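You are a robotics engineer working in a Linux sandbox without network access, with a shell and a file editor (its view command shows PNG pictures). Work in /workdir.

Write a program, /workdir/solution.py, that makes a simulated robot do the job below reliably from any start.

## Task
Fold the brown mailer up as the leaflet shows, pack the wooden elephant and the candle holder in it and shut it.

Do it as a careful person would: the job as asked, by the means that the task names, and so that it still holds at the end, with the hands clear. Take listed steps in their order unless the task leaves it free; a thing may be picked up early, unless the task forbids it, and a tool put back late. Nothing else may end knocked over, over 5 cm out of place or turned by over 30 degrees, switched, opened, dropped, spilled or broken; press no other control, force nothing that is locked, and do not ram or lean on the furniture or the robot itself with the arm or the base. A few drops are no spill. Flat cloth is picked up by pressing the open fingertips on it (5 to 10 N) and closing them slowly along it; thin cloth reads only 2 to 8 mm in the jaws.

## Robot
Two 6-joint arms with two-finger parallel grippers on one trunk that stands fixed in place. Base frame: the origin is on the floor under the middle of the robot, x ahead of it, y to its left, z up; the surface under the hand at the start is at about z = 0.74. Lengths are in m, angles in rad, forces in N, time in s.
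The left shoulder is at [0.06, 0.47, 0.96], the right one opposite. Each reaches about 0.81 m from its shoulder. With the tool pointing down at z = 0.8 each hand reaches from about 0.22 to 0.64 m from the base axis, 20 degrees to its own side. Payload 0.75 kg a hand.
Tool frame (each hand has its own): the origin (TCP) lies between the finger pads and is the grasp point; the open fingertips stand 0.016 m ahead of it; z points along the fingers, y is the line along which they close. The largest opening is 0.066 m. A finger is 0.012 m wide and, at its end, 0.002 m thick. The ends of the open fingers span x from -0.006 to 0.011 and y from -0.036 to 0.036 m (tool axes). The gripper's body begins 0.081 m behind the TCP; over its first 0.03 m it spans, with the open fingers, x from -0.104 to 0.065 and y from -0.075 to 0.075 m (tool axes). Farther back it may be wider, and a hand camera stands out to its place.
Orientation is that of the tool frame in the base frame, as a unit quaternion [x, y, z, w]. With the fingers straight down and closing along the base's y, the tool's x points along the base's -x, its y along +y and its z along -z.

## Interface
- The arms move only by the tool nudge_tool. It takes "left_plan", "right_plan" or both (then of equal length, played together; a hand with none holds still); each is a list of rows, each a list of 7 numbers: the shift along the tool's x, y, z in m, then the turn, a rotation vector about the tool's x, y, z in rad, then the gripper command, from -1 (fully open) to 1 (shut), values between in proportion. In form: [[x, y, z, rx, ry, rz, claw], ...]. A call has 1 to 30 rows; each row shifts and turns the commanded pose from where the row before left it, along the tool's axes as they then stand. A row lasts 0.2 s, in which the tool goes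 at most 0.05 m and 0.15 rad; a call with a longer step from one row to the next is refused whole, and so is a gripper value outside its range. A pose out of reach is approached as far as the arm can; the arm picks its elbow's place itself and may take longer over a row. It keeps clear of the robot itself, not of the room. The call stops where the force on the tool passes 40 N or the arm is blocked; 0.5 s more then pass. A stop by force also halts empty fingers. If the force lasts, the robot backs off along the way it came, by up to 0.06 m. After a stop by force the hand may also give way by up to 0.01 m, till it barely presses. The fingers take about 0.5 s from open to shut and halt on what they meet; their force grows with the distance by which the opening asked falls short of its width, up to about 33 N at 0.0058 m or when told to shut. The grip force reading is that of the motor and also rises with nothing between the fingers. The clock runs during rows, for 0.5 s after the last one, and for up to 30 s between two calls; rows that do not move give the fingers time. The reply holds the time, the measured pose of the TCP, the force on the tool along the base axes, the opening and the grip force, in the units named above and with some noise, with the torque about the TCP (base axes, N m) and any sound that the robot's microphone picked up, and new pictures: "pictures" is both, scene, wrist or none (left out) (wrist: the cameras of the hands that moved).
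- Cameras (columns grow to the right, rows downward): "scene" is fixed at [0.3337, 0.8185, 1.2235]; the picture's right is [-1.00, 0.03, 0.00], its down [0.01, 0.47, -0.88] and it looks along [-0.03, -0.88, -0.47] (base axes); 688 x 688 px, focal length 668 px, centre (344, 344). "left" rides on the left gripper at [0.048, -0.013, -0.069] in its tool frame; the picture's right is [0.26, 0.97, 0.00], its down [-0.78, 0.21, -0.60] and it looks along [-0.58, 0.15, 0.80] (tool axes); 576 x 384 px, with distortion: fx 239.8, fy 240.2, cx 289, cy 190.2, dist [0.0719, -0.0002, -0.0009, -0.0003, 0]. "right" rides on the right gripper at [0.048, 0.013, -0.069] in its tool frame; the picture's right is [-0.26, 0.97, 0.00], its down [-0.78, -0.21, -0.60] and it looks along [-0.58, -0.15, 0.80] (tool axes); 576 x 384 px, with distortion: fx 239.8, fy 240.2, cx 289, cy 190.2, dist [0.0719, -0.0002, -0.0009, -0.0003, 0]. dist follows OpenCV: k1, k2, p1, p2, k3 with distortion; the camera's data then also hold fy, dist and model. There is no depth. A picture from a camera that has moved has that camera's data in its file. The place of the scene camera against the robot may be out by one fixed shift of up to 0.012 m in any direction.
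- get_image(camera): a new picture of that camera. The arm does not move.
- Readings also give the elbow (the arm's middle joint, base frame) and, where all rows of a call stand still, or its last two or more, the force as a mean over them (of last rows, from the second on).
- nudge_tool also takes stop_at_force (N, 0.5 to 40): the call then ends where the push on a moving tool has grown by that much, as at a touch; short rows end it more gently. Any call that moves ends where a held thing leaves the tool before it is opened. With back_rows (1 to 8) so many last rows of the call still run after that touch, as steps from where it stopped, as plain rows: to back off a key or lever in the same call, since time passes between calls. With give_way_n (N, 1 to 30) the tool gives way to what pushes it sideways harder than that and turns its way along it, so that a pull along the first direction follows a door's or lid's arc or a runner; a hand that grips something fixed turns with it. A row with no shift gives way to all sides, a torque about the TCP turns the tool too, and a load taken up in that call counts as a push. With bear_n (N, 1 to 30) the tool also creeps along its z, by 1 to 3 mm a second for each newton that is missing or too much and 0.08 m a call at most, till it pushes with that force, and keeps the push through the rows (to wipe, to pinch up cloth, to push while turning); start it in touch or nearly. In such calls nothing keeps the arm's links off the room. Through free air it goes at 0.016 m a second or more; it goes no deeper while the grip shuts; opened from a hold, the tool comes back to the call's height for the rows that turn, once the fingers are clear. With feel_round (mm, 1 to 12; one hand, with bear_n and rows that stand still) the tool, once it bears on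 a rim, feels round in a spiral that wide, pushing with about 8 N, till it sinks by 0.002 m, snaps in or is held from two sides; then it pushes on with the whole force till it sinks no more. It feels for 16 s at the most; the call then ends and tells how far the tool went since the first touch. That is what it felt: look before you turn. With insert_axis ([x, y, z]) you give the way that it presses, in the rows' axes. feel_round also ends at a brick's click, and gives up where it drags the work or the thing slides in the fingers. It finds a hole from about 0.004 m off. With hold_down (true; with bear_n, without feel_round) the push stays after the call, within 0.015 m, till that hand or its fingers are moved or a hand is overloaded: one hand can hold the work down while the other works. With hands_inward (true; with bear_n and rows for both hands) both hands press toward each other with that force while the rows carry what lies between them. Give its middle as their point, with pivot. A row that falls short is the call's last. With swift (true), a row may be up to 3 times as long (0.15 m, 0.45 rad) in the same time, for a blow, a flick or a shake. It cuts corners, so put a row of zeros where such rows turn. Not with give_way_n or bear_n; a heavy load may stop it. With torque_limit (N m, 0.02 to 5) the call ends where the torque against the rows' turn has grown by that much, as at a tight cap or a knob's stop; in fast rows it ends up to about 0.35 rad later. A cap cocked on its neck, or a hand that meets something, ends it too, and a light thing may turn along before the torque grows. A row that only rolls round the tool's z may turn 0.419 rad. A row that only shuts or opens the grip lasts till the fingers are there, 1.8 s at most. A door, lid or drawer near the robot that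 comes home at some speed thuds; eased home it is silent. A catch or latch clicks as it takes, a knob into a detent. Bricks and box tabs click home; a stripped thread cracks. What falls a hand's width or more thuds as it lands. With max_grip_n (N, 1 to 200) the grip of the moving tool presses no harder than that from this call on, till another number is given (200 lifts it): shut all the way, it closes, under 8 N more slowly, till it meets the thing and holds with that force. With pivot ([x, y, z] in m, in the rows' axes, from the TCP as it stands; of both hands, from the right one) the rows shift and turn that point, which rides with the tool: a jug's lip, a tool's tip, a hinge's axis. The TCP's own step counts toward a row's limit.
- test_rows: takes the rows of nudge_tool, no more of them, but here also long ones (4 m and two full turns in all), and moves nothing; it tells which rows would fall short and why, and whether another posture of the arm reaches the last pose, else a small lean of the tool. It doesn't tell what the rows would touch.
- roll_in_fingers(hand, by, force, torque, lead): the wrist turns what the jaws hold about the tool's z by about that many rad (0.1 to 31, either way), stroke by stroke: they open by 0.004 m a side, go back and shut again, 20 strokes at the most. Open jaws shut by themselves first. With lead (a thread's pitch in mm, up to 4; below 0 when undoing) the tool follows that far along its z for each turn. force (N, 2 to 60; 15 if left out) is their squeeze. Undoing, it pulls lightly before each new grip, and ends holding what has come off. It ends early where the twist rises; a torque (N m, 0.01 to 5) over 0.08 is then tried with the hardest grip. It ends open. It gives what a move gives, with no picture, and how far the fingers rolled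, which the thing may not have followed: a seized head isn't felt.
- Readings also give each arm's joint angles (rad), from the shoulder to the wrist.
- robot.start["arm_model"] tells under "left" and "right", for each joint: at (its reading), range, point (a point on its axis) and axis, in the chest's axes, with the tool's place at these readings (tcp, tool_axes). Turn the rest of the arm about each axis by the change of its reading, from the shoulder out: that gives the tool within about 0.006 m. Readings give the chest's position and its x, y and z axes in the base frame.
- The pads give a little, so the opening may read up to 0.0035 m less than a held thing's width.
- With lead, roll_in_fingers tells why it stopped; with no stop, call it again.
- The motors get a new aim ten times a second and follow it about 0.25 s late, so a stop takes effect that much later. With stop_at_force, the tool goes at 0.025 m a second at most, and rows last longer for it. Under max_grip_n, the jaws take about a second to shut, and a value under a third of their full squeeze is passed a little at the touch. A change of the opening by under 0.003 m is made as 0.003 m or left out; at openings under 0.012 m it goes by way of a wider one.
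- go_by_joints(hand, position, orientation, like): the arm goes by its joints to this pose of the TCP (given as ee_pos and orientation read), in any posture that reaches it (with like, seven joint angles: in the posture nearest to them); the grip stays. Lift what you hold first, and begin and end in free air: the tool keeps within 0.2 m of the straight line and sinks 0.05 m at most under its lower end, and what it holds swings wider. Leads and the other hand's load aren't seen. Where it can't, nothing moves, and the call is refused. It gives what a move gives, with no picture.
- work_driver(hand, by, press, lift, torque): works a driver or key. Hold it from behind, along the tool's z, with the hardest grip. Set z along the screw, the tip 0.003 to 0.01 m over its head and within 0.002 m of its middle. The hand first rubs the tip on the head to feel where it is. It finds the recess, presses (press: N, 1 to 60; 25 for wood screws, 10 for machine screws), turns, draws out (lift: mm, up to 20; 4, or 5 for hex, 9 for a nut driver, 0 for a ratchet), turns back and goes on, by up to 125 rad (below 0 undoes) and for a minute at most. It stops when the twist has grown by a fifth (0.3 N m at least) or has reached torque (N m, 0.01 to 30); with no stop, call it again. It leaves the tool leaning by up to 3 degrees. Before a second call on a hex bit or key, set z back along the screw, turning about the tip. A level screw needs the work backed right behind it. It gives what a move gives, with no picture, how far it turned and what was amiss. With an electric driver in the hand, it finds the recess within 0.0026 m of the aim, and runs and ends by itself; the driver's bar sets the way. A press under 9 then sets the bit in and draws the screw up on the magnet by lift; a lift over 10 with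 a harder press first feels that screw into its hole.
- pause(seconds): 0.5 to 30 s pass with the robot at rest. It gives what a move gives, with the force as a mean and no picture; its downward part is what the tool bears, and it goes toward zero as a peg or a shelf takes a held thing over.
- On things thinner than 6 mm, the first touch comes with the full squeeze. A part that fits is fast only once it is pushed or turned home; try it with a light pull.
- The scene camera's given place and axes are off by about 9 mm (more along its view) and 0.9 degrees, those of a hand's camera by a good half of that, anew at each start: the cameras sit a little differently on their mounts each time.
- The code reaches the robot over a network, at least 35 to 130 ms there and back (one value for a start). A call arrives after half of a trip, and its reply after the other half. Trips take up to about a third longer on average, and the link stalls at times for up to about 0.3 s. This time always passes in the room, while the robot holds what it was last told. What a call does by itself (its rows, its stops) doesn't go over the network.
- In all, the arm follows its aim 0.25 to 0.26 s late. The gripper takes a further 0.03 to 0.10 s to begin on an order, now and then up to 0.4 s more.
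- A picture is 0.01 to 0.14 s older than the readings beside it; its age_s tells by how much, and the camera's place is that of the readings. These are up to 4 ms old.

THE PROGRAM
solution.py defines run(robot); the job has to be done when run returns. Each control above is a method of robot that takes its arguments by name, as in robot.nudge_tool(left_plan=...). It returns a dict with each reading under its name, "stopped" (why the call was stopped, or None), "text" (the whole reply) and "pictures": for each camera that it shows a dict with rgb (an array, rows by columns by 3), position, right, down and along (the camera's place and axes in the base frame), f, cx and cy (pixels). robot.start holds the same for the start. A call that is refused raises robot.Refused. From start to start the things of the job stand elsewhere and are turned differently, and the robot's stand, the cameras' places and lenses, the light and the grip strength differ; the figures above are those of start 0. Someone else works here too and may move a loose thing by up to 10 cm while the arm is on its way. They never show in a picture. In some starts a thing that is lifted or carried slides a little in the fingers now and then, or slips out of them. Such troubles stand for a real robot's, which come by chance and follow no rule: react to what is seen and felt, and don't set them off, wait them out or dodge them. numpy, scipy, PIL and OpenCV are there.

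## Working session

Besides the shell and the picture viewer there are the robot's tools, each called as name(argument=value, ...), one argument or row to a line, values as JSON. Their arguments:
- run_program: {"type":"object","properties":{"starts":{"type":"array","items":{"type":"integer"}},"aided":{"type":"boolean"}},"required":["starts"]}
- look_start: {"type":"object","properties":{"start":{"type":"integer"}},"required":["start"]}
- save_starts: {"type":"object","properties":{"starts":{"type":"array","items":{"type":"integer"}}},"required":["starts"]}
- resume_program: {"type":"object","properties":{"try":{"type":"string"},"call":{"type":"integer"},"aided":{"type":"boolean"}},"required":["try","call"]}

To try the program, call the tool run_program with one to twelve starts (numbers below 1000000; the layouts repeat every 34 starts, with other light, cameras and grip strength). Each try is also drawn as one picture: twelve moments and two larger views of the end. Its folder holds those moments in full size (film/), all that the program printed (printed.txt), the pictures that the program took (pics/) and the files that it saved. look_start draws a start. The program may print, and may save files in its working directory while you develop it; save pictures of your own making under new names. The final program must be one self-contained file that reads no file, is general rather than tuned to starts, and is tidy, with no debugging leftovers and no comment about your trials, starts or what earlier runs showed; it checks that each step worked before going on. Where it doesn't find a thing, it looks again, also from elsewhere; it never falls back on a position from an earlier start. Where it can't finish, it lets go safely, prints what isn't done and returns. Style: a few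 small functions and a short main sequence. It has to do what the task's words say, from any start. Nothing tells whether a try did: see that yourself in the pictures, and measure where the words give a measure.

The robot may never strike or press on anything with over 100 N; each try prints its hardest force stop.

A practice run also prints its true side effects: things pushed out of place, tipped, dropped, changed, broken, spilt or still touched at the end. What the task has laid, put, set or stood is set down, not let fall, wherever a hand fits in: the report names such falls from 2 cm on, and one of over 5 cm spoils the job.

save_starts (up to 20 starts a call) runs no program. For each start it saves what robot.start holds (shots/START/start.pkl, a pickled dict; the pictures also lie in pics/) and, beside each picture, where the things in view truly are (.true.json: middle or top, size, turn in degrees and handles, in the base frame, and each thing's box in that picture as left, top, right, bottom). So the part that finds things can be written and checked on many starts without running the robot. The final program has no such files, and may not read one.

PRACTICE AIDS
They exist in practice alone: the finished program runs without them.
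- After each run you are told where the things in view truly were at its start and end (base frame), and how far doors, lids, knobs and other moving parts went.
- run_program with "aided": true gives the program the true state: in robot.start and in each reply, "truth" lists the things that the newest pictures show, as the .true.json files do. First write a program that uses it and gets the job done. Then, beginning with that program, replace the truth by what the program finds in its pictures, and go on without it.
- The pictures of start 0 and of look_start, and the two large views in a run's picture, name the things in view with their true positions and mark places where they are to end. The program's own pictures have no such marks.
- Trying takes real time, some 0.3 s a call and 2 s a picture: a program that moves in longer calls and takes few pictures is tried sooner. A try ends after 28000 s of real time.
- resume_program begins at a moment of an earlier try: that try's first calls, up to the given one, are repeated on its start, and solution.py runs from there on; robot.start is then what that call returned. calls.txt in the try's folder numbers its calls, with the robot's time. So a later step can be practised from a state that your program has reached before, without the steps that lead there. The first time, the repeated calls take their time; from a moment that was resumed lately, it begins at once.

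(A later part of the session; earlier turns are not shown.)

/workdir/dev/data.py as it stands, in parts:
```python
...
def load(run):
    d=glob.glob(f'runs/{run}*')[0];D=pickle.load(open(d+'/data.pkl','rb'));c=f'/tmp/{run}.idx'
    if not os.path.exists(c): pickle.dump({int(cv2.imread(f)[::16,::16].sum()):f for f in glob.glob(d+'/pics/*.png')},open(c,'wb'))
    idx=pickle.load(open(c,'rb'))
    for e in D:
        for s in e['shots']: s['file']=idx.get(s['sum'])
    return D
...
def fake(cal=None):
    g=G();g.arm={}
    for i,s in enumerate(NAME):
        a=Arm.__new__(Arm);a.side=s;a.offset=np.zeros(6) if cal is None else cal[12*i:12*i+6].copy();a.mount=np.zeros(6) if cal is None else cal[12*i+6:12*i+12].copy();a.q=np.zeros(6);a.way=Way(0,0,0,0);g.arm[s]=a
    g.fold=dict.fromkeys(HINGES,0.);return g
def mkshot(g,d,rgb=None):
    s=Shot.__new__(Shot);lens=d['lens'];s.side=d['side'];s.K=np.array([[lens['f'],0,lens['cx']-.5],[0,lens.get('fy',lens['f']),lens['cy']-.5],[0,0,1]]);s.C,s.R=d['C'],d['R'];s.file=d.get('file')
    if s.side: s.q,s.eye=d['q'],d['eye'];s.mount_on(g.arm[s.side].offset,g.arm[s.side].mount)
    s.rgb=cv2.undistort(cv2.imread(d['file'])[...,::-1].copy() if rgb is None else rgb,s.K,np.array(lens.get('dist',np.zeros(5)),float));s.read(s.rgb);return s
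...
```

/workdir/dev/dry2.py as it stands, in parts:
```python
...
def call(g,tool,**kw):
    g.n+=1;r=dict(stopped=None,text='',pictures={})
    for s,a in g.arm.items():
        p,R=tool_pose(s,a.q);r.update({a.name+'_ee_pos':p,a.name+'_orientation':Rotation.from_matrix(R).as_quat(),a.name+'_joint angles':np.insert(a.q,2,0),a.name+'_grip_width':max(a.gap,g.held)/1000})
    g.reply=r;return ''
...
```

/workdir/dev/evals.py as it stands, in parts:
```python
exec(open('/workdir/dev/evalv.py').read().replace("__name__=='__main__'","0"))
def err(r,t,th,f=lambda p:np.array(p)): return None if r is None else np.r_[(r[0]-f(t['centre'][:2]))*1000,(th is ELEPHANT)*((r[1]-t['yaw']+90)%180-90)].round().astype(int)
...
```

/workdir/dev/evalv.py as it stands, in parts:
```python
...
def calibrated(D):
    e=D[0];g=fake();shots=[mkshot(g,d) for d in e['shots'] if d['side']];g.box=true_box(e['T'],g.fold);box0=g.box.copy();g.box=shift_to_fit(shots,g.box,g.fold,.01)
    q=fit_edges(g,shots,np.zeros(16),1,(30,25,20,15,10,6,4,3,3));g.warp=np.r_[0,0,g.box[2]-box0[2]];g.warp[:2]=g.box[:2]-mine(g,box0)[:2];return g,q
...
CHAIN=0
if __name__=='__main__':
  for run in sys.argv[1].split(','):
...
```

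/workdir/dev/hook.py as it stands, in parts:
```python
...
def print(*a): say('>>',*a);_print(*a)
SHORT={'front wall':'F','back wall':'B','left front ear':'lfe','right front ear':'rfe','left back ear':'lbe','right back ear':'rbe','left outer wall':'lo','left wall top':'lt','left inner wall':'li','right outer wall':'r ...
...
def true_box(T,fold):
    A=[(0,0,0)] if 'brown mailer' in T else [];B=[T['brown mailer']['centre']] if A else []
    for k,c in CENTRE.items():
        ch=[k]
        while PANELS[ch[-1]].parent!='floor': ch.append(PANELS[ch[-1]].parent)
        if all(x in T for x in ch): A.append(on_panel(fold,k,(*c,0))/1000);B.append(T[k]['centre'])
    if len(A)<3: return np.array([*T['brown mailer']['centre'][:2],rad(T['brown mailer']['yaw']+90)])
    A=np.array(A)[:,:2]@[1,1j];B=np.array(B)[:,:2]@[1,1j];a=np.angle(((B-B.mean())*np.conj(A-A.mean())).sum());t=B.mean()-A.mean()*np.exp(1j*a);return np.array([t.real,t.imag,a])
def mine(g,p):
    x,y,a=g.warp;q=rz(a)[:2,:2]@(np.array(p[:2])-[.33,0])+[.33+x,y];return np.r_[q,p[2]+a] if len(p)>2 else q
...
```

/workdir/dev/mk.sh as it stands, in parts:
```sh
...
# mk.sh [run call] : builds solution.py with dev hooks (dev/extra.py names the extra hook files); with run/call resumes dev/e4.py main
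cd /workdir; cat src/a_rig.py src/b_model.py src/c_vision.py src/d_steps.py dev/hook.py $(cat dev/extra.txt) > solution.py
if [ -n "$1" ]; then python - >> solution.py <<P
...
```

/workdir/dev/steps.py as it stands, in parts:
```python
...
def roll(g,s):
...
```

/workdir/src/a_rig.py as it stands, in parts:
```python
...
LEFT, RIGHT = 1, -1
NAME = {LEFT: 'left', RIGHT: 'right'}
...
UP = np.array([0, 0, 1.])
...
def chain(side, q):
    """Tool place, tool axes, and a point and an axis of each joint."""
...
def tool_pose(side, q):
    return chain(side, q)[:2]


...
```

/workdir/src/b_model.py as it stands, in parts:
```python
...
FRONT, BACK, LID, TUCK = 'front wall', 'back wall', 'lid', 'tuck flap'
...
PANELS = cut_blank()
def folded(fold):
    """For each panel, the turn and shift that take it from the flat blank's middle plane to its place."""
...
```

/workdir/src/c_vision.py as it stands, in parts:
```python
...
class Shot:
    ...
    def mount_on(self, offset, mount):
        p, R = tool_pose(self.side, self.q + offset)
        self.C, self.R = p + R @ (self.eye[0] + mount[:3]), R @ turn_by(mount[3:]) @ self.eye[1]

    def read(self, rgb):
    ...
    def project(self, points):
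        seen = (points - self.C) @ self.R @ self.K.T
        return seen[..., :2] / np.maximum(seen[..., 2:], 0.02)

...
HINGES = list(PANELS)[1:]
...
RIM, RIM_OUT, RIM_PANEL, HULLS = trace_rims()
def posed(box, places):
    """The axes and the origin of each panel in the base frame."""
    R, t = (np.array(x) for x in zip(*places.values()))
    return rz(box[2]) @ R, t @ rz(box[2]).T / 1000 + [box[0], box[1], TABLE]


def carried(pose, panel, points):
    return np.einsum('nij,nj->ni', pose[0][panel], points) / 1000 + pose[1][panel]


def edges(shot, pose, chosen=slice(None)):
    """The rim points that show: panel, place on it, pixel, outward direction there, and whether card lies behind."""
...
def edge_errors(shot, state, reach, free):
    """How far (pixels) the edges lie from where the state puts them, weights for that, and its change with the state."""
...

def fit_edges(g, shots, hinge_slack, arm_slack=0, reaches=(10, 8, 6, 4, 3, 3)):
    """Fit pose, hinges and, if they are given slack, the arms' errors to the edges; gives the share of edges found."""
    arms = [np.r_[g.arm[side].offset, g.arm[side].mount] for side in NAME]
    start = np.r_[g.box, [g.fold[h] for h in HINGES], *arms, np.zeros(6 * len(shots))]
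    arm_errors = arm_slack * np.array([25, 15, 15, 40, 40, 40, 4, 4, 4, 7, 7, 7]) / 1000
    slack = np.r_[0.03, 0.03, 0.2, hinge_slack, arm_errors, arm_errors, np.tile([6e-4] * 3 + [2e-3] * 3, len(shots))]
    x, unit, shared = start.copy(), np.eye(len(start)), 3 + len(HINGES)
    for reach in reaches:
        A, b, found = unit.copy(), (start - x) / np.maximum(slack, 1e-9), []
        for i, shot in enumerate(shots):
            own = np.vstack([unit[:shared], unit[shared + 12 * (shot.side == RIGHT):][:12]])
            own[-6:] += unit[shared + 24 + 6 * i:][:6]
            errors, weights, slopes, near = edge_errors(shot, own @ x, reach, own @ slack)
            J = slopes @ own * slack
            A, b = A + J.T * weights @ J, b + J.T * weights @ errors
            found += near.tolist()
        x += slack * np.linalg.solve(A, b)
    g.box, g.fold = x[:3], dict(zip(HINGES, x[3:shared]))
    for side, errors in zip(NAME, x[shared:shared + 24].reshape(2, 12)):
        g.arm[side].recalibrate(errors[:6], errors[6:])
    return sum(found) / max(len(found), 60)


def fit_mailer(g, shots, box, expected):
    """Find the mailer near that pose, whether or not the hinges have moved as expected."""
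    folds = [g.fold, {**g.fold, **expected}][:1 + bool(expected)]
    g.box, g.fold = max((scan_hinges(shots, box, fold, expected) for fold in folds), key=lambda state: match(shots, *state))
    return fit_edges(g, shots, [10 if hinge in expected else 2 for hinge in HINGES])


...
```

run_program(
  starts=[7,25,0],
  aided=true,
)

```text
start 7: the program ran to its end; ended at 1337 s after 756 calls; force stops 0; side effects: none; picture: runs/070_start7/film.png
truly, at the start (base frame, m): brown mailer middle [0.304, -0.154, 0.741], turned -108.0 degrees; wooden elephant middle [0.356, 0.292, 0.748], turned 174.0 degrees; brown mailer inside top [0.308, -0.155, 0.743], turned -108.0 degrees; candle holder middle [0.336, -0.397, 0.75], turned -98.0 degrees; brown mailer right back ear middle [0.351, -0.292, 0.741], turned to 0.0 degrees (shut 90.0, open 0.0); brown mailer right lid wing middle [0.44, -0.31, 0.741], turned to 0.0 degrees (shut 90.0, open 0.0); brown mailer right outer wall middle [0.265, -0.272, 0.741], turned to -0.0 degrees (shut 90.0, open 0.0); brown mailer right wall top middle [0.254, -0.304, 0.741], turned to 0.0 degrees (shut 90.0, open 0.0); brown mailer right inner wall middle [0.244, -0.336, 0.741], turned to 0.0 degrees (shut 90.0, open 0.0); brown mailer back wall middle [0.389, -0.182, 0.741], turned to -0.0 degrees (shut 90.0, open 0.0); brown mailer left front ear middle [0.257, -0.016, 0.741], turned to -0.0 degrees (shut 90.0, open 0.0); brown mailer lid middle [0.472, -0.21, 0.741], turned to -0.0 degrees (shut 90.0, open 0.0); brown mailer left inner wall middle [0.364, 0.027, 0.741], turned to 0.0 degrees (shut 90.0, open 0.0); brown mailer left wall top middle [0.354, -0.004, 0.741], turned to 0.0 degrees (shut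 90.0, open 0.0); brown mailer left outer wall middle [0.343, -0.037, 0.741], turned to -0.0 degrees (shut 90.0, open 0.0); brown mailer right front ear middle [0.184, -0.237, 0.741], turned to -0.0 degrees (shut 90.0, open 0.0)
truly, at the end (base frame, m): brown mailer middle [0.379, -0.003, 0.741], turned -90.0 degrees; brown mailer right wall top middle [0.379, -0.093, 0.803], turned to 88.6 degrees (shut 90.0, open 0.0); brown mailer left wall top middle [0.379, 0.087, 0.803], turned to 86.9 degrees (shut 90.0, open 0.0); brown mailer right outer wall middle [0.379, -0.096, 0.772], turned to 89.5 degrees (shut 90.0, open 0.0); brown mailer right lid wing middle [0.379, -0.085, 0.778], turned to 90.5 degrees (shut 90.0, open 0.0); brown mailer right inner wall middle [0.379, -0.089, 0.773], turned to 90.7 degrees (shut 90.0, open 0.0); brown mailer left outer wall middle [0.379, 0.091, 0.772], turned to 89.6 degrees (shut 90.0, open 0.0); brown mailer left lid wing middle [0.38, 0.079, 0.778], turned to 89.9 degrees (shut 90.0, open 0.0); brown mailer left inner wall middle [0.379, 0.084, 0.773], turned to 92.4 degrees (shut 90.0, open 0.0); brown mailer lid middle [0.38, -0.003, 0.8], turned to 91.5 degrees (shut 90.0, open 0.0); brown mailer front wall middle [0.32, -0.003, 0.772], turned to 89.4 degrees (shut 90.0, open 0.0); brown mailer tuck flap middle [0.323, -0.003, 0.771], turned to 88.1 degrees (shut 90.0, open 0.0); brown mailer back wall middle [0.438, -0.003, 0.772], turned to 90.8 degrees (shut 90.0, open 0.0)
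truly, parts that move: brown mailer right back ear turns from 90 (shut) to 0 (open) degrees: 0 at the start, -36.1 to 172 on the way, 89.5 at the end; brown mailer right lid wing turns from 90 (shut) to 0 (open) degrees: 0 at the start, 0 to 154.2 on the way, 90.5 at the end; brown mailer right outer wall turns from 90 (shut) to 0 (open) degrees: -0 at the start, -0 to 90.4 on the way, 89.5 at the end; brown mailer right wall top turns from 90 (shut) to 0 (open) degrees: 0 at the start, -0.4 to 99 on the way, 88.6 at the end; brown mailer right inner wall turns from 90 (shut) to 0 (open) degrees: 0 at the start, 0 to 101.9 on the way, 90.7 at the end; brown mailer back wall turns from 90 (shut) to 0 (open) degrees: -0 at the start, -0 to 150.6 on the way, 90.8 at the end; brown mailer left front ear turns from 90 (shut) to 0 (open) degrees: -0 at the start, -0 to 142 on the way, 89.5 at the end; brown mailer lid turns from 90 (shut) to 0 (open) degrees: -0 at the start, -0.3 to 91.5 on the way, 91.5 at the end
The mailer is folded, packed and shut.

start 25: the program ran to its end; ended at 918 s after 535 calls; force stops 0; side effects: none; picture: runs/070_start25/film.png
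truly, at the start (base frame, m): brown mailer middle [0.366, 0.056, 0.741], turned -55.0 degrees; wooden elephant middle [0.399, 0.365, 0.748], turned -127.0 degrees; brown mailer inside top [0.369, 0.058, 0.743], turned -55.0 degrees; candle holder middle [0.383, -0.206, 0.75], turned -73.0 degrees; brown mailer right front ear middle [0.359, -0.09, 0.741], turned to -0.0 degrees (shut 90.0, open 0.0); brown mailer right outer wall middle [0.436, -0.046, 0.741], turned to -0.0 degrees (shut 90.0, open 0.0); brown mailer left back ear middle [0.373, 0.202, 0.741], turned to 0.0 degrees (shut 90.0, open 0.0); brown mailer right wall top middle [0.456, -0.074, 0.741], turned to 0.0 degrees (shut 90.0, open 0.0); brown mailer front wall middle [0.292, 0.005, 0.741], turned to 0.0 degrees (shut 90.0, open 0.0); brown mailer right inner wall middle [0.475, -0.101, 0.741], turned to 0.0 degrees (shut 90.0, open 0.0); brown mailer left outer wall middle [0.295, 0.158, 0.741], turned to -0.0 degrees (shut 90.0, open 0.0); brown mailer left wall top middle [0.276, 0.186, 0.741], turned to 0.0 degrees (shut 90.0, open 0.0); brown mailer left inner wall middle [0.257, 0.213, 0.741], turned to 0.0 degrees (shut 90.0, open 0.0); brown mailer left lid wing middle [0.453, 0.243, 0.741], turned to 0.0 degrees (shut 90.0, open 0.0); brown mailer back wall middle [0.44, 0.107, 0.741], turned to -0.0 degrees (shut 90.0, open 0.0); brown mailer right back ear middle [0.504, 0.011, 0.741], turned to 0.0 degrees (shut 90.0, open 0.0)
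truly, at the end (base frame, m): brown mailer middle [0.4, 0.004, 0.742], turned -93.0 degrees; wooden elephant middle [0.305, 0.451, 0.748], turned -127.0 degrees; brown mailer inside top [0.404, 0.004, 0.743], turned -93.0 degrees; candle holder middle [0.312, -0.447, 0.75], turned -72.0 degrees; brown mailer right inner wall middle [0.389, -0.186, 0.742], turned to 0.0 degrees (shut 90.0, open 0.0); brown mailer right front ear middle [0.338, -0.084, 0.781], turned to 85.4 degrees (shut 90.0, open 0.0); brown mailer right wall top middle [0.391, -0.153, 0.742], turned to -0.1 degrees (shut 90.0, open 0.0); brown mailer left front ear middle [0.336, 0.122, 0.771], turned to 20.8 degrees (shut 90.0, open 0.0); brown mailer left inner wall middle [0.41, 0.195, 0.742], turned to 0.0 degrees (shut 90.0, open 0.0); brown mailer right outer wall middle [0.393, -0.119, 0.742], turned to 0.2 degrees (shut 90.0, open 0.0); brown mailer left wall top middle [0.408, 0.162, 0.742], turned to -0.1 degrees (shut 90.0, open 0.0); brown mailer right lid wing middle [0.546, -0.108, 0.808], turned to 14.8 degrees (shut 90.0, open 0.0); brown mailer right back ear middle [0.473, -0.084, 0.775], turned to 102.1 degrees (shut 90.0, open 0.0); brown mailer left outer wall middle [0.407, 0.128, 0.742], turned to 0.0 degrees (shut 90.0, open 0.0); brown mailer left back ear middle [0.493, 0.116, 0.751], turned to -2.3 degrees (shut 90.0, open 0.0); brown mailer front wall middle [0.322, 0.009, 0.766], turned to 52.0 degrees (shut 90.0, open 0.0)
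truly, parts that move: brown mailer right front ear turns from 90 (shut) to 0 (open) degrees: -0 at the start, -0 to 146.6 on the way, 85.4 at the end; brown mailer right outer wall turns from 90 (shut) to 0 (open) degrees: -0 at the start, -0 to 0.2 on the way, 0.2 at the end; brown mailer left back ear turns from 90 (shut) to 0 (open) degrees: 0 at the start, -46.8 to 0.1 on the way, -2.3 at the end; brown mailer right wall top turns from 90 (shut) to 0 (open) degrees: 0 at the start, -0.3 to 0.2 on the way, -0.1 at the end; brown mailer front wall turns from 90 (shut) to 0 (open) degrees: 0 at the start, 0 to 93.5 on the way, 52 at the end; brown mailer right inner wall turns from 90 (shut) to 0 (open) degrees: 0 at the start, 0 to 0.9 on the way, 0 at the end; brown mailer left outer wall turns from 90 (shut) to 0 (open) degrees: -0 at the start, -0 to 0.1 on the way, 0 at the end; brown mailer left wall top turns from 90 (shut) to 0 (open) degrees: 0 at the start, -0.1 to 0.2 on the way, -0.1 at the end
fold the right back ear in: stopped in row 21 (right hand): the arm was blocked; the commanded pose is now the measured one
Not done: fold the left back ear in, and all that follows it.

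start 0: the program ran to its end; ended at 897 s after 510 calls; force stops 0; side effects: none; picture: runs/070_start0/film.png
truly, at the start (base frame, m): brown mailer middle [0.241, -0.037, 0.741], turned -86.0 degrees; wooden elephant middle [0.362, 0.354, 0.748], turned 130.0 degrees; brown mailer inside top [0.245, -0.037, 0.743], turned -86.0 degrees; candle holder middle [0.346, -0.295, 0.75], turned -88.0 degrees; brown mailer right outer wall middle [0.25, -0.161, 0.741], turned to -0.0 degrees (shut 90.0, open 0.0); brown mailer left outer wall middle [0.232, 0.087, 0.741], turned to -0.0 degrees (shut 90.0, open 0.0); brown mailer right back ear middle [0.337, -0.146, 0.741], turned to 0.0 degrees (shut 90.0, open 0.0); brown mailer left wall top middle [0.23, 0.121, 0.741], turned to 0.0 degrees (shut 90.0, open 0.0); brown mailer left back ear middle [0.321, 0.085, 0.741], turned to 0.0 degrees (shut 90.0, open 0.0); brown mailer back wall middle [0.331, -0.03, 0.741], turned to -0.0 degrees (shut 90.0, open 0.0); brown mailer left inner wall middle [0.228, 0.154, 0.741], turned to 0.0 degrees (shut 90.0, open 0.0); brown mailer right wall top middle [0.252, -0.194, 0.741], turned to 0.0 degrees (shut 90.0, open 0.0); brown mailer right front ear middle [0.162, -0.159, 0.741], turned to -0.0 degrees (shut 90.0, open 0.0); brown mailer front wall middle [0.152, -0.043, 0.741], turned to 0.0 degrees (shut 90.0, open 0.0); brown mailer right inner wall middle [0.255, -0.228, 0.741], turned to 0.0 degrees (shut 90.0, open 0.0); brown mailer left front ear middle [0.145, 0.073, 0.741], turned to -0.0 degrees (shut 90.0, open 0.0)
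truly, at the end (base frame, m): brown mailer middle [0.407, -0.003, 0.742], turned -96.0 degrees; wooden elephant middle [0.304, 0.453, 0.748], turned 129.0 degrees; brown mailer inside top [0.411, -0.004, 0.743], turned -96.0 degrees; candle holder middle [0.305, -0.445, 0.75], turned -88.0 degrees; brown mailer right inner wall middle [0.387, -0.193, 0.742], turned to 0.0 degrees (shut 90.0, open 0.0); brown mailer right front ear middle [0.342, -0.09, 0.78], turned to 83.2 degrees (shut 90.0, open 0.0); brown mailer right wall top middle [0.391, -0.16, 0.742], turned to -0.0 degrees (shut 90.0, open 0.0); brown mailer left front ear middle [0.35, 0.117, 0.771], turned to 21.6 degrees (shut 90.0, open 0.0); brown mailer right lid wing middle [0.54, -0.121, 0.816], turned to 18.2 degrees (shut 90.0, open 0.0); brown mailer left inner wall middle [0.426, 0.187, 0.742], turned to 0.0 degrees (shut 90.0, open 0.0); brown mailer right outer wall middle [0.394, -0.127, 0.742], turned to 0.2 degrees (shut 90.0, open 0.0); brown mailer right back ear middle [0.474, -0.095, 0.776], turned to 101.0 degrees (shut 90.0, open 0.0); brown mailer left wall top middle [0.422, 0.154, 0.742], turned to 0.0 degrees (shut 90.0, open 0.0); brown mailer left outer wall middle [0.419, 0.12, 0.742], turned to -0.0 degrees (shut 90.0, open 0.0); brown mailer front wall middle [0.33, 0.004, 0.766], turned to 53.0 degrees (shut 90.0, open 0.0); brown mailer tuck flap middle [0.605, -0.023, 0.879], turned to 1.4 degrees (shut 90.0, open 0.0)
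truly, parts that move: brown mailer right outer wall turns from 90 (shut) to 0 (open) degrees: -0 at the start, -0 to 0.3 on the way, 0.2 at the end; brown mailer left outer wall turns from 90 (shut) to 0 (open) degrees: -0 at the start, -0 to 0.2 on the way, -0 at the end; brown mailer right back ear turns from 90 (shut) to 0 (open) degrees: 0 at the start, -46.9 to 172 on the way, 101 at the end; brown mailer left wall top turns from 90 (shut) to 0 (open) degrees: 0 at the start, -0.1 to 0.1 on the way, 0 at the end; brown mailer left back ear turns from 90 (shut) to 0 (open) degrees: 0 at the start, -46.9 to 0 on the way, -0.9 at the end; brown mailer back wall turns from 90 (shut) to 0 (open) degrees: -0 at the start, -0 to 153.7 on the way, 22.1 at the end; brown mailer left inner wall turns from 90 (shut) to 0 (open) degrees: 0 at the start, 0 to 0.1 on the way, 0 at the end; brown mailer right wall top turns from 90 (shut) to 0 (open) degrees: 0 at the start, -0.7 to 0.2 on the way, -0 at the end
fold the right back ear in: stopped in row 23 (right hand): the arm was blocked; the commanded pose is now the measured one
Not done: fold the left back ear in, and all that follows it.
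```

```bash
cd /workdir; cat > dev/os.sh <<'E'
#!/bin/bash
# os.sh n : compact out.txt of the last n runs
for d in $(ls -d /workdir/runs/* | tail -$1); do echo; echo "== $(basename $d)"; grep -v 'left the tool' $d/out.txt | sed 's/ look / /; s/  */ /g; s/ *$//' | cut -c1-170 | tr '\n' ';'; done
E
chmod +x dev/os.sh; dev/os.sh 3
```

```text
== 070_start0
cal [0.97] [245.9 -41. 4.3] warp [ 4.5 -3.9 0.2] [-1.8 0.1 -0.1 4.1 -0.1 -1.3] [ 1.6 1. -0.5 -6.5 -0.9 1.9];#92 q99 247 -41 4;#123 q100 246 -41 4;#151 q99 255 -2 0;#174 q99 256 -2 0 lw=23;#199 q90 256 -2 0 B=47;#222 q91 315 0 -1;#229 crease_back:885 |l e[14 -6 25] F[ 6 1 24] w0 || B=142 lbe=-8 rbe=-8;#245 q94 317 1 -1 B=89 lbe=-22 rbe=-21;#268 q92 375 -2 0;#291 q87 375 -1 0 lfe=23;#321 q92 377 -1 0 F=53 lfe=28;#333 q96 389 -4 0 E[ 1 -3 0] F=81;#349 q90 389 -4 0 E[ 1 -2 0] B=77 rbe=-40/101;#353 fold_ear:935 |r e[ 38 -74 17] F[8 2 0] w8 stopped in row 23 (right hand): the arm was blocked; the commanded pose is now the measured one || F=91 B=1 lid=36 rw=42;>> fold the right back ear in: stopped in row 23 (right hand): the arm was blocked; the commanded pose is now the measured one;#389 q47,44,90 377 3 -4 B=20 tk=-6/0 rbe=100 ri=8/0;#402 q90 389 1 -4 E[ 1 -2 0] F=83;#418 q90 389 1 -4 E[ 1 -2 0] rfe=84;#430 q88 394 2 -5 F=54 ri=7/0;#442 q95 405 3 -5 F=82 ri=7/0;#458 q91 405 0 -7 B=11 lbe=-3 ri=7/0;#474 q89 405 -1 -8 E[0 2 0] lbe=-2 ri=7/0;#490 q90 405 -2 -8 E[0 2 0] lbe=1 ri=6/0;#506 q90 405 -2 -9 E[0 2 0] lbe=-0 ri=6/0;>> Not done: fold the left back ear in, and all that follows it.;real time 1482 sim [896.7];
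== 070_start25
cal [0.97] [371.4 51.3 34. ] warp [ 4.9 -4.4 -0.6] [ 0. 0.5 -0.6 1.5 -2. 2. ] [-0.8 0.4 -0.9 0.2 1.8 -2.6];#95 q96 371 51 34;#126 q97 371 51 34;#154 q98 316 1 6;#177 q98 256 -1 2;#200 q97 257 0 2 lw=25;#225 q88 258 0 1 B=47;#248 q88 317 -1 0;#255 crease_back:885 |l e[14 -5 25] F[ 2 7 25] w0 || B=142 lbe=-8 rbe=-8;#271 q88 317 0 1 B=89 lbe=-20 rbe=-20;#294 q94 376 1 0;#317 q91 376 2 0 lfe=22;#347 q93 377 3 -1 F=52 lfe=28;#359 q91 390 0 -1 F=82;#375 q87 390 0 -1 B=75 rbe=-47/101;#379 fold_ear:935 |r e[ 27 -82 15] F[ 4 -2 0] w9 stopped in row 21 (right hand): the arm was blocked; the commanded pose is now the measured one || F=89 B=0 rbe=104 lid=4;>> fold the right back ear in: stopped in row 21 (right hand): the arm was blocked; the commanded pose is now the measured one;#399 q60 378 11 -3 E[-4 2 -1] F=61/52 B=31/20 lid=15/32 lbe=-17/-2 rbe=-9/101 rw=4/15;#411 q81 390 8 -2 E[-1 2 0] F=83 lid=21/32 lbe=-8/-2 rbe=-9/101 rw=6/15;#427 q90 391 6 -2 B=18 rbe=103;#443 q90 391 5 -2 rfe=87;#455 q93 396 6 -3 F=53;#467 q95 405 8 -4 F=84;#483 q95 406 5 -5 B=13 lbe=-3;#499 q95 407 3 -7 E[0 2 0] lbe=-2;#515 q96 407 2 -8 lbe=-1;#531 q93 408 1 -8 E[0 2 0] lbe=1;>> Not done: fold the left back ear in, and all that follows it.;real time 1483 sim [918.0];
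== 070_start7
cal [0.95] [ 299.6 -156.7 -19. ] warp [-2.6 -2.8 -0.6] [ 1.3 0.9 -0.6 -2.7 0.1 -0.8] [ 2. 0.7 -0.7 -7.2 2.4 0.8];#97 q99 300 -157 -19;#125 q97 268 -15 -4;#148 q100 256 0 0;#156 prise:839 |l e[ -8 -14 10] F[-10 8 1] w66 |r e[0 5 4] F[ 0 -6 21] w0 || lw=27;#171 q99 257 1 -1 lw=26;#196 q91 258 0 -1 E[ 1 -2 0] B=47;#219 q92 316 1 0;#226 crease_back:885 |l e[12 -5 23] F[ 7 1 21] w0 || B=141 lbe=-7 rbe=-7;#242 q92 317 2 0 B=87 lbe=-16 rbe=-15;#265 q90 374 2 0;#288 q88 374 3 0 E[ 1 -2 0] lfe=24;#318 q90 376 2 -1 E[ 1 -2 0] F=53 lfe=28;#330 q90 388 0 -1 E[ 0 -3 0] F=86;#346 q87 388 0 -1 E[ 0 -3 0] B=71 rbe=103;#362 q89 387 0 -1 E[ 0 -3 0] rfe=85;#374 q88 392 2 -2 F=53;#386 q95 403 5 -2 F=77;#402 q98 397 2 -3 E[1 2 0] B=65 lbe=93;#418 q97 396 3 -3 E[1 2 0] lfe=84;#432 q96 396 2 -3 E[1 2 0] B=87 lw=-3;#450 q90 393 0 -3 lo=46 lt=46;#463 roll_side:1005 |l e[-3 2 -5] F[-8 3 19] w0 heard: click, click || B=88 lt=88 li=92;#474 q91 393 2 -3 E[0 2 0] lo=90 lt=91/87 li=96/92;#487 q90 394 -1 -2 F=90;#500 q87 396 -2 -3 E[ 0 -3 0] F=89;#518 q81 396 -1 -2 E[ 0 -3 0] ro=50 rt=51;#526 roll_side:1000 |r e[-1 0 0] F[1 3 1] w8 heard: click, click ||;#542 q85 396 -3 -2 E[ 0 -4 0] ro=83 rt=79/89 ri=91;#555 q91 397 0 -2 F=90;#583 q92 396 -1 -2;#612 q92 396 -1 -2;#625 q80 376 0 1 E[-1 -4 0] F=89;#643 q77 375 3 1 E[-1 -3 1] rw=89;#656 q87 377 5 0 F=89;#669 q87 375 1 -1 E[0 2 0] F=87/90;#687 q82 375 -1 0 E[0 3 0] lid=4 tk=61;#705 q78 376 -2 -1 E[-1 2 0] lw=89;#718 q82 377 -5 -1 F=89 lfe=83/90;#739 q94 376 -6 -1 lid=82/92 tk=83/88 lfe=83/90;#756 q94 377 -7 -1 lid=139/92 tk=67/88 lfe=83/90;>> The mailer is folded, packed and shut.;real time 2434 sim [1336.8];
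```

```bash
cd /workdir; ls runs | tail -3; python dev/evalv.py 070_start0 349 333; python dev/evalv.py 070_start7 739 542 >/dev/null; cp pics/a.png pics/b.png; python dev/evalv.py 070_start0 349 >/dev/null; python - <<'E'
import cv2,numpy as np
a=np.vstack([cv2.imread('pics/a.png'),cv2.imread('pics/b.png')]);cv2.imwrite('pics/a.png',cv2.resize(a,None,fx=.8,fy=.8,interpolation=cv2.INTER_AREA))
E
```

```text
070_start0
070_start25
070_start7
070_start0 cal 0.97 [ 4.48 -3.93  3.75]
333 q0.96 [ 0.9 -2.5  0. ] 1s li=3/0
349 q0.90 [ 1.1 -1.9  0. ] 1s li=3/0 rbe*=-40/101
```

View /workdir/pics/a.png

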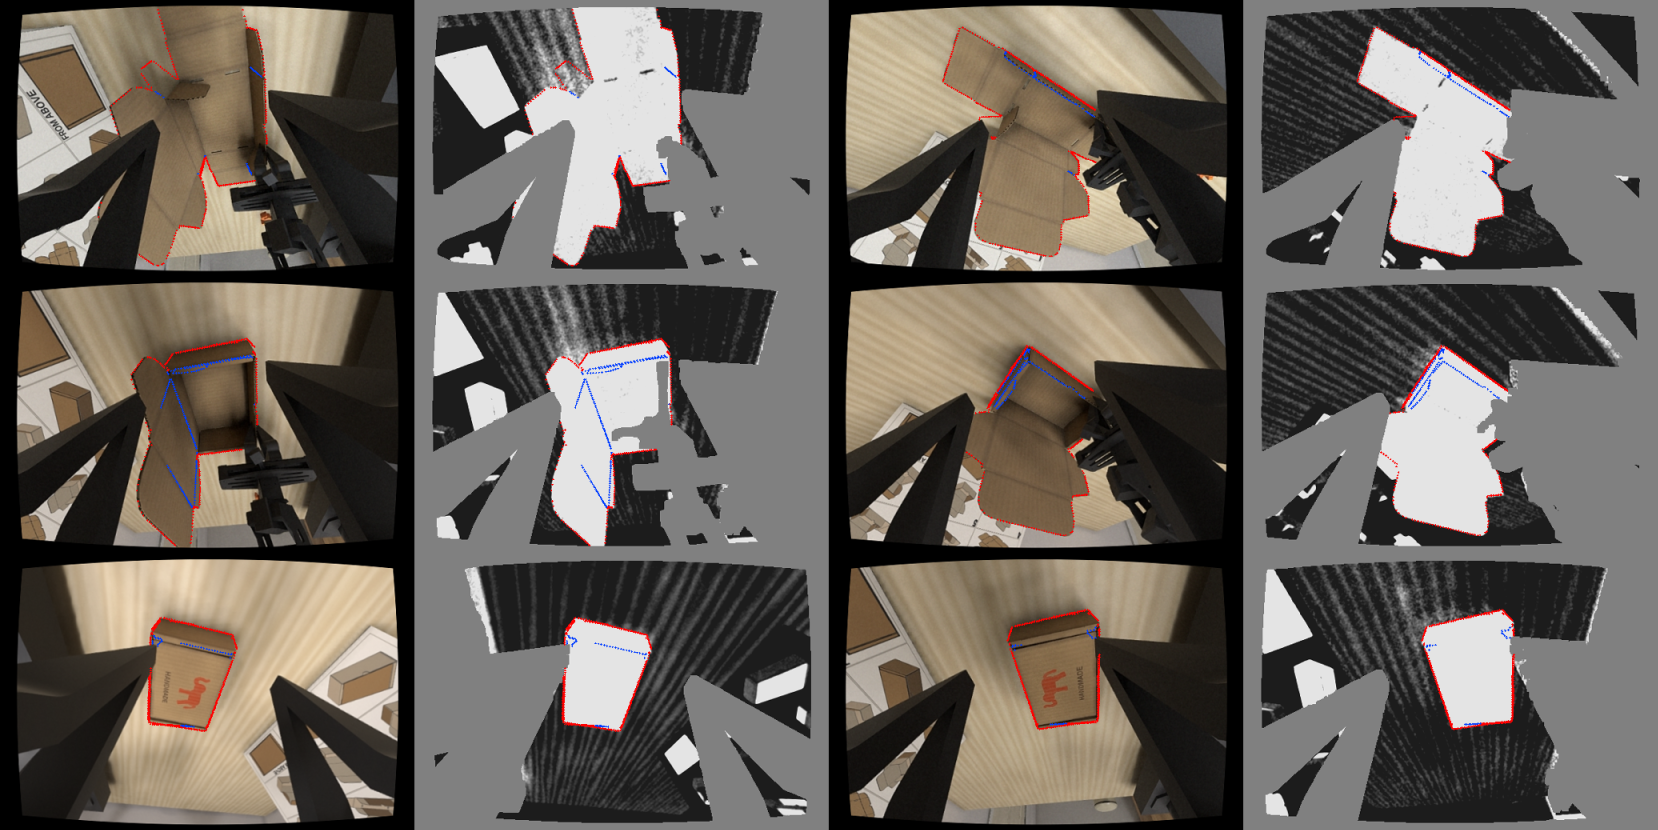

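```bash
cd /workdir; cat > dev/resid.py <<'E'
exec(open('/workdir/dev/evalv.py').read().replace("__name__=='__main__'","0"))
import inspect,collections
src=open('src/c_vision.py').read();a=src.index('def fit_edges');exec(src[a:src.index('def fit_mailer')].replace('def fit_edges','def fit_fixed').replace('0.03, 0.03, 0.2','0,0,0'))
for run in sys.argv[1].split(','):
    D=load(run);g,q=calibrated(D);e=D[0];h=fake();h.box=true_box(e['T'],h.fold);shots=[mkshot(h,d) for d in e['shots'] if d['side']]
    for s in NAME: h.arm[s].offset,h.arm[s].mount=g.arm[s].offset.copy(),g.arm[s].mount.copy()
    fit_fixed(h,shots,np.zeros(16),1,(15,10,6,4,3,3));h.warp=np.zeros(3)
    print(run,'warp',g.warp*1000)
    for s in NAME: print(np.r_[g.arm[s].offset,g.arm[s].mount]*1000,'\n',np.r_[h.arm[s].offset,h.arm[s].mount]*1000)
    L=pickle.load(open(glob.glob(f'runs/{run}*/log.pkl')[0],'rb'));o=collections.defaultdict(list)
    for r in L:
        for s in NAME:
            q=np.delete(r['reply'][NAME[s]+'_joint angles'],2);p=tool_pose(s,q+h.arm[s].offset)[0]
            if p[2]<.86: o[r['tag'].split(':')[0][:10]+NAME[s][0]].append((tool_pose(s,q+g.arm[s].offset)[0]-np.r_[mine(g,p[:2]),p[2]])*1000)
    print(*[f'{k}{np.mean(v,0).round().astype(int)}' for k,v in o.items() if abs(np.mean(v,0)).max()>1.5])
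    for name,c in(('free',g),('fixed',h)):
        last=dict(h.fold);o=collections.defaultdict(list)
        for e in D:
            if e['kind']!='look': continue
            T=e['T'];last.update({k:T[k]['now'] for k in HINGES if k in T});tb=mine(c,true_box(T,last))
            for i,d in enumerate(e['shots'][:2]):
                c.box,c.fold=tb,dict(last);q=fit_edges(c,[mkshot(c,d)],np.zeros(16),0,(6,4,3))
                if q>.7: o[NAME[d['side']][0]+'AB'[i*(e['holder']!=0)],(last[BACK]>30)+(last[FRONT]>30)*1+(last['right outer wall']>80)].append((c.box-tb)*[1000,1000,57.3])
        print(name,*[f'{k[0]}{k[1]}{np.mean(v,0).round(1)}' for k,v in sorted(o.items())])
E
python dev/resid.py 070_start7,070_start0
```

```text
070_start7 warp [ -2.59  -2.76 -11.22]
[ 23.56  15.21 -10.22 -47.9    0.95 -13.84  -2.01  -4.76   2.38  -4.24  -1.36   1.18] 
 [ 16.45  12.32  -6.46 -47.24   0.86 -10.2   -1.84  -5.32   2.7   -5.77  -1.58   1.15]
[  35.11   11.44  -12.34 -125.85   41.24   13.65   -4.6     2.16    7.31    3.87   -2.78   -0.01] 
 [  35.89   23.78  -27.8  -129.34   43.49    6.19   -5.01    1.39    6.26    3.19   -3.65   -0.03]
surveyr[1 0 2] slider[2 0 1] pinnedr[1 0 2] priser[1 2 2] raise_backr[ 2 -1  2] crease_bacr[1 0 2] raise_fronr[1 1 2] fold_earr[1 1 2] hold_frontr[1 0 2] lookr[1 0 2] square_bacr[1 0 2] square_bacl[-1  2 -1] raise_sider[1 1 2] roll_sider[1 1 2] pickr[3 2 1] packr[2 1 2] fold_wingr[1 1 3] fold_tuckr[1 0 2]
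free lA0[ 0.7  0.6 -0.1] lA1[ 0.2  0.9 -0. ] lA2[ 0.5  1.1 -0.1] lA3[0.4 2.3 0. ] lB2[ 0.8  0.9 -0.1] lB3[-0.9  1.3 -0.4] rA0[ 0.4 -2.9  0.1] rA1[ 0.5 -4.   0.2] rA2[ 0.5 -3.4  0.3] rA3[ 0.4 -4.2  0.2] rB2[-0.1 -2.3 -0. ] rB3[-0.9 -3.3  0.1]
fixed lA0[ 0.9  0.7 -0.1] lA1[ 0.4  0.7 -0.1] lA2[ 0.6  0.7 -0.1] lA3[0.5 1.8 0. ] lB2[ 1.   0.9 -0.1] lB3[-0.8  1.4 -0.4] rA0[ 0.4 -2.3  0. ] rA1[ 0.4 -3.9  0.2] rA2[ 0.4 -4.1  0.2] rA3[ 0.3 -5.   0.1] rB2[-0.2 -2.1 -0.1] rB3[-0.7 -3.   0.1]
070_start0 warp [ 4.48 -3.93  3.75]
[-31.48   2.37  -1.85  71.55  -1.78 -21.85   1.68  -5.53   3.42  -9.97  -6.19   1.33] 
 [-29.09  -9.01  15.26  72.19  -2.89 -23.87   2.83  -5.64   3.64 -11.15  -8.66   1.31]
[  27.76   16.74   -8.56 -113.74  -15.12   32.96    1.38   -0.26   -1.16    8.02    5.62    1.11] 
 [  36.98   13.51   -7.54 -111.38  -15.97   43.19    0.98    0.76    0.31    9.85    7.47    1.28]
surveyl[-2  2 -1] pickr[-4  1 -1] set_asider[-6  1 -1] pickl[ 2  3 -1] set_asidel[ 3  4 -1] slider[-2  1 -1] priser[-1  0 -2] raise_backr[-1  2 -1] raise_backl[ 0  3 -2] crease_bacr[-3  2 -1] crease_bacl[ 0  3 -2] raise_fronr[ 0  1 -2] fold_earl[ 0  2 -1] withdrawr[-2  0 -1]
free lA0[-0.   0.2  0. ] lA1[ 0.1  0.6 -0.1] lA2[-0.4  0.3  0. ] lB1[ 0.6  0.1 -0. ] rA0[ 1.  -1.1 -0. ] rA1[ 0.9 -2.1  0. ] rA2[ 0.5 -2.6  0.1] rB1[ 1.2 -0.9  0. ] rB2[ 0.6 -1.   0. ]
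fixed lA0[-0.2  0.2  0. ] lA1[-0.2  0.2 -0.1] lA2[-0.6 -0.1 -0. ] lB1[ 0.7  0.3 -0.1] rA0[ 1.7 -2.2  0.1] rA1[ 1.5 -2.3  0.1] rA2[ 1.2 -2.4  0.2] rB1[ 1.6 -1.4  0.1] rB2[ 1.1 -1.6  0.1]
```

```bash
cd /workdir; cat > dev/resid2.py <<'E'
exec(open('/workdir/dev/evalv.py').read().replace("__name__=='__main__'","0"))
for run in sys.argv[1].split(','):
    D=load(run);g,q=calibrated(D);last=dict(g.fold);print(run)
    for side in RIGHT,LEFT:
      for e in D[:int(sys.argv[2])]:
        if e['kind']=='thing': continue
        T=e['T'];fold={**last,**{k:T[k]['now'] for k in HINGES if k in T}};tb=mine(g,true_box(T,fold))
        for d in e['shots']:
            if d['side']!=side: continue
            s=mkshot(g,d);a=g.arm[side];z0=np.r_[tb,[fold[h] for h in HINGES],a.offset,a.mount];z=z0.copy();sl=np.r_[np.zeros(19),.002,.002,.002,.01,.01,.01,np.zeros(6)]
            for reach in 8,5,3,3:
                er,w,J,near=edge_errors(s,z,reach,sl);J=J*sl;z+=sl*np.linalg.solve(np.eye(31)+J.T*w@J,J.T*w@er+(z0-z)/np.maximum(sl,1e-9))
            _,R,_,ax=chain(side,s.q+a.offset);hang=np.cross(R[:,2]*.1-R[:,0]*.012,-UP)
            print(NAME[side][0],e['n'],np.degrees(s.q).round().astype(int),((z-z0)[19:25]*1000).round().astype(int),(ax[3:]@hang*1000).round().astype(int),'%.2f'%near.mean(),len(near))
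E
python dev/resid2.py 070_start7 9
```

```text
070_start7
r 66 [ 56  24  73   5  77 -40] [0 0 0 2 0 1] [-4 17 -1] 1.00 136
r 66 [ 49  12  93   2  73 -43] [ 1  0  0  1  2 -1] [ 0  8 -1] 0.98 173
r 66 [58 11 88  0 77 10] [ 0  0  0  1  0 -3] [15 13 -2] 0.97 193
r 66 [52 37 70 13 88 40] [ 1 -1 -1  0 -1  4] [ -3 -21  -1] 0.96 169
r 66 [61 45 62  3 88 11] [ 1  0  0 -1  0  5] [ 10 -18  -2] 0.94 99
r 66 [ 46  11 120  40  33 -75] [ 0  0  0 -3 -1  1] [-30  16   0] 0.97 120
r 66 [ 57  40  61   0  78 -73] [0 0 0 2 0 8] [1 0 0] 0.92 96
r 66 [63 42 66 -2 62  8] [-1  0  0 -3 -1  2] [14 24 -2] 0.94 100
r 66 [  40   23   96   34   63 -101] [ 1  1  0  2 -3 -1] [-46 -14   0] 0.96 112
r 66 [ 50   8 120   7  21 -11] [ 0  1  0 -5  0  2] [-2 59 -1] 0.96 145
r 97 [ 49  10  95   9  70 -42] [0 0 0 1 0 0] [-11  14   0] 0.99 166
r 125 [ 51   9  97   9  69 -40] [ 3  4  2 -1 -8  0] [-10  14   0] 0.98 220
r 148 [ 51   9  97   9  69 -40] [ 3  5  2 -1 -9  3] [-10  14   0] 1.00 224
r 171 [ 51   9  97   9  69 -40] [ 3  5  2 -1 -9  4] [-10  14   0] 0.98 225
l 66 [ 56  23  73   5  77 -40] [ 1  1  0  0 -1  0] [-12  20  -1] 0.95 290
l 66 [ 49  12  93   2  73 -44] [ 1 -2  0  0  3  1] [-7 12  0] 1.00 306
l 66 [58 11 88  0 77 10] [1 0 0 1 0 0] [ 7 17 -1] 0.95 240
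l 66 [52 37 69 13 89 40] [ 0 -1  0  3 -1  1] [-11 -18   0] 0.89 76
l 66 [61 44 63  3 87 11] [ 0 -1  0 -2 -1  2] [  2 -14  -1] 0.97 145
l 66 [ 46  11 120  40  33 -75] [ 0  0  1  1 -2 -2] [-31  16   0] 0.94 235
l 66 [ 57  40  62   0  78 -73] [ 0  1  0 -1  0  0] [-6  3  0] 0.92 249
l 66 [63 42 67 -2 62  8] [ 0  1  0 -4 -1  1] [ 7 28 -1] 0.97 187
l 66 [  40   23   96   34   63 -102] [ 0  1 -1  2  0  0] [-50 -12   0] 0.93 232
l 66 [ 50   7 121   8  20 -12] [-1  0  1 -6 -2  3] [-4 62 -1] 0.94 198
l 97 [ 50  10  95   5  72 -41] [ 1 -1  0  0  2  1] [-11  13   0] 0.99 307
l 125 [ 52   9  97   4  72 -39] [ 1  1  0  2 -1  0] [-10  14   0] 0.96 249
l 148 [ 52   9  97   5  72 -39] [ 1  1  1  2 -2  1] [-10  14   0] 0.99 227
l 171 [ 52   8  97   5  71 -39] [ 1  2  1  1 -3  0] [-10  14   0] 0.98 231
```

```bash
cd /workdir; cat > dev/resid3.py <<'E'
exec(open('/workdir/dev/evalv.py').read().replace("__name__=='__main__'","0"))
import collections
seg=[]
for name,panel in PANELS.items():
    for a,b in zip(panel.outline,np.roll(panel.outline,-1,0)):
        m=(a+b)/2;seg+=[(SHORT.get(name,name).lstrip('lr') if name!='lid' else name,int(m[0]),int(abs(m[1])))]*len(np.arange(3,np.linalg.norm(b-a)-2,4))
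keys=sorted(set(seg));idx=np.array([keys.index(k) for k in seg]);from scipy.spatial import cKDTree;tree=cKDTree(np.c_[RIM[:,:2],RIM_PANEL*1000])
lo,hi=map(float,sys.argv[2:4]);n=len(keys)+2;A=np.eye(n)/1.5**2;b=np.zeros(n);cnt=np.zeros(n)
for run in sys.argv[1].split(','):
    D=load(run);g,q=calibrated(D);last=dict(g.fold)
    for e in D:
        if e['kind']=='thing': continue
        T=e['T'];last.update({k:T[k]['now'] for k in HINGES if k in T});tb=mine(g,true_box(T,last))
        if not lo<=(last[BACK]>10)+(last[FRONT]>30)+(last['right outer wall']>80)+(last[LID]>80)<=hi: continue
        for d in e['shots']:
            if not d['side']: continue
            s=mkshot(g,d);a=g.arm[s.side];z0=np.r_[tb,[last[h] for h in HINGES],a.offset,a.mount];z=z0.copy();sl=np.r_[np.zeros(25),[.003]*3,[.01]*3]
            for reach in 8,5,3,3:
                panel,rim,px,nn,inner=edges(s,(s.mount_on(z[-12:-6],z[-6:]),posed(z[:3],folded(last)))[1])
                er,w,J,near=edge_errors(s,z,reach,sl);J=(J*sl)[:,25:];dz=np.linalg.solve(np.eye(6)+J.T*w@J,J.T*w@er+(z0-z)[25:]/sl[25:]);z[25:]+=sl[25:]*dz
            if len(near)<40 or near.mean()<.7: continue
            i=tree.query(np.c_[rim[:,:2],panel*1000])[1];pose=posed(tb,folded(last));sc=((s.project(carried(pose,panel,rim+RIM_OUT[i]))-px)*nn).sum(1);w=w*~inner
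            M=np.zeros((len(i),n));M[np.arange(len(i)),idx[i]]=sc;M[:,-2]=1;M[:,-1]=(carried(pose,panel,rim+RIM_OUT[i]*5)-s.C)[:,:2].__pow__(2).sum(1)<((carried(pose,panel,rim)-s.C)[:,:2]**2).sum(1)
            H=np.linalg.inv(np.eye(6)+J.T*w@J);JM=J.T*w@M;A+=M.T*w@M-JM.T@H@JM;b+=M.T*w@er-JM.T@H@(J.T*w@er);cnt+=w@(M!=0)
x=np.linalg.solve(A,b);print('px bias, near extra',x[-2:]);print(*[f'{k}:{v:.1f}' for k,v,c in zip(keys,x,cnt) if c>25])
E
R=069,070_start7,070_start0,070_start25; python dev/resid3.py $R 0 0 & python dev/resid3.py $R 2 3 > /tmp/b; wait; cat /tmp/b
```

```text
px bias, near extra [-0.3   0.15]
('F', -120, 50):0.0 ('be', 81, 144):0.6 ('be', 108, 132):0.5 ('be', 117, 105):-0.1 ('fe', -117, 105):-0.1 ('fe', -108, 132):0.4 ('fe', -81, 144):0.4 ('i', -55, 190):-0.1 ('i', 0, 220):0.2 ('i', 55, 190):-0.1 ('lid', 177, 82):0.9 ('lid', 234, 0):1.0 ('o', -60, 123):0.5 ('o', 60, 123):0.4 ('t', -58, 157):-0.8 ('t', 58, 157):-1.1 ('tk', 250, 77):0.3 ('tk', 273, 74):0.8 ('tk', 284, 67):0.5 ('tk', 289, 57):0.1 ('tk', 290, 0):-0.6 ('w', 125, 93):0.2 ('w', 134, 107):0.3 ('w', 148, 120):-0.2 ('w', 163, 129):-0.2 ('w', 190, 133):0.8 ('w', 219, 107):0.1
px bias, near extra [-0.26  0.07]
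('B', 89, 90):1.7 ('B', 120, 0):0.7 ('F', -120, 50):0.0 ('F', -116, 9):-0.2 ('F', -112, 3):0.5 ('F', -89, 90):1.0 ('F', -59, 0):1.0 ('be', 62, 117):-0.3 ('be', 81, 144):1.0 ('be', 90, 90):2.1 ('be', 108, 132):1.1 ('be', 117, 105):0.4 ('fe', -117, 105):-0.2 ('fe', -108, 132):0.5 ('fe', -90, 90):1.2 ('fe', -81, 144):0.5 ('fe', -62, 117):4.0 ('floor', -59, 0):1.2 ('floor', 0, 93):0.8 ('i', -55, 190):-0.3 ('i', 0, 220):0.2 ('i', 55, 190):-0.1 ('lid', 120, 0):0.9 ('lid', 177, 82):0.6 ('lid', 234, 0):0.6 ('o', -60, 123):0.3 ('o', 0, 93):-0.3 ('o', 0, 154):1.1 ('o', 60, 123):0.9 ('t', 0, 154):1.3 ('t', 58, 157):-0.5 ('tk', 234, 0):0.7 ('tk', 250, 77):-0.1 ('tk', 273, 74):0.4 ('tk', 284, 67):0.2 ('tk', 289, 57):-0.0 ('tk', 290, 0):-0.5 ('w', 125, 93):0.2 ('w', 134, 107):0.3 ('w', 148, 120):-0.2 ('w', 163, 129):-0.2 ('w', 175, 82):0.8 ('w', 190, 133):0.6 ('w', 219, 107):0.4
```

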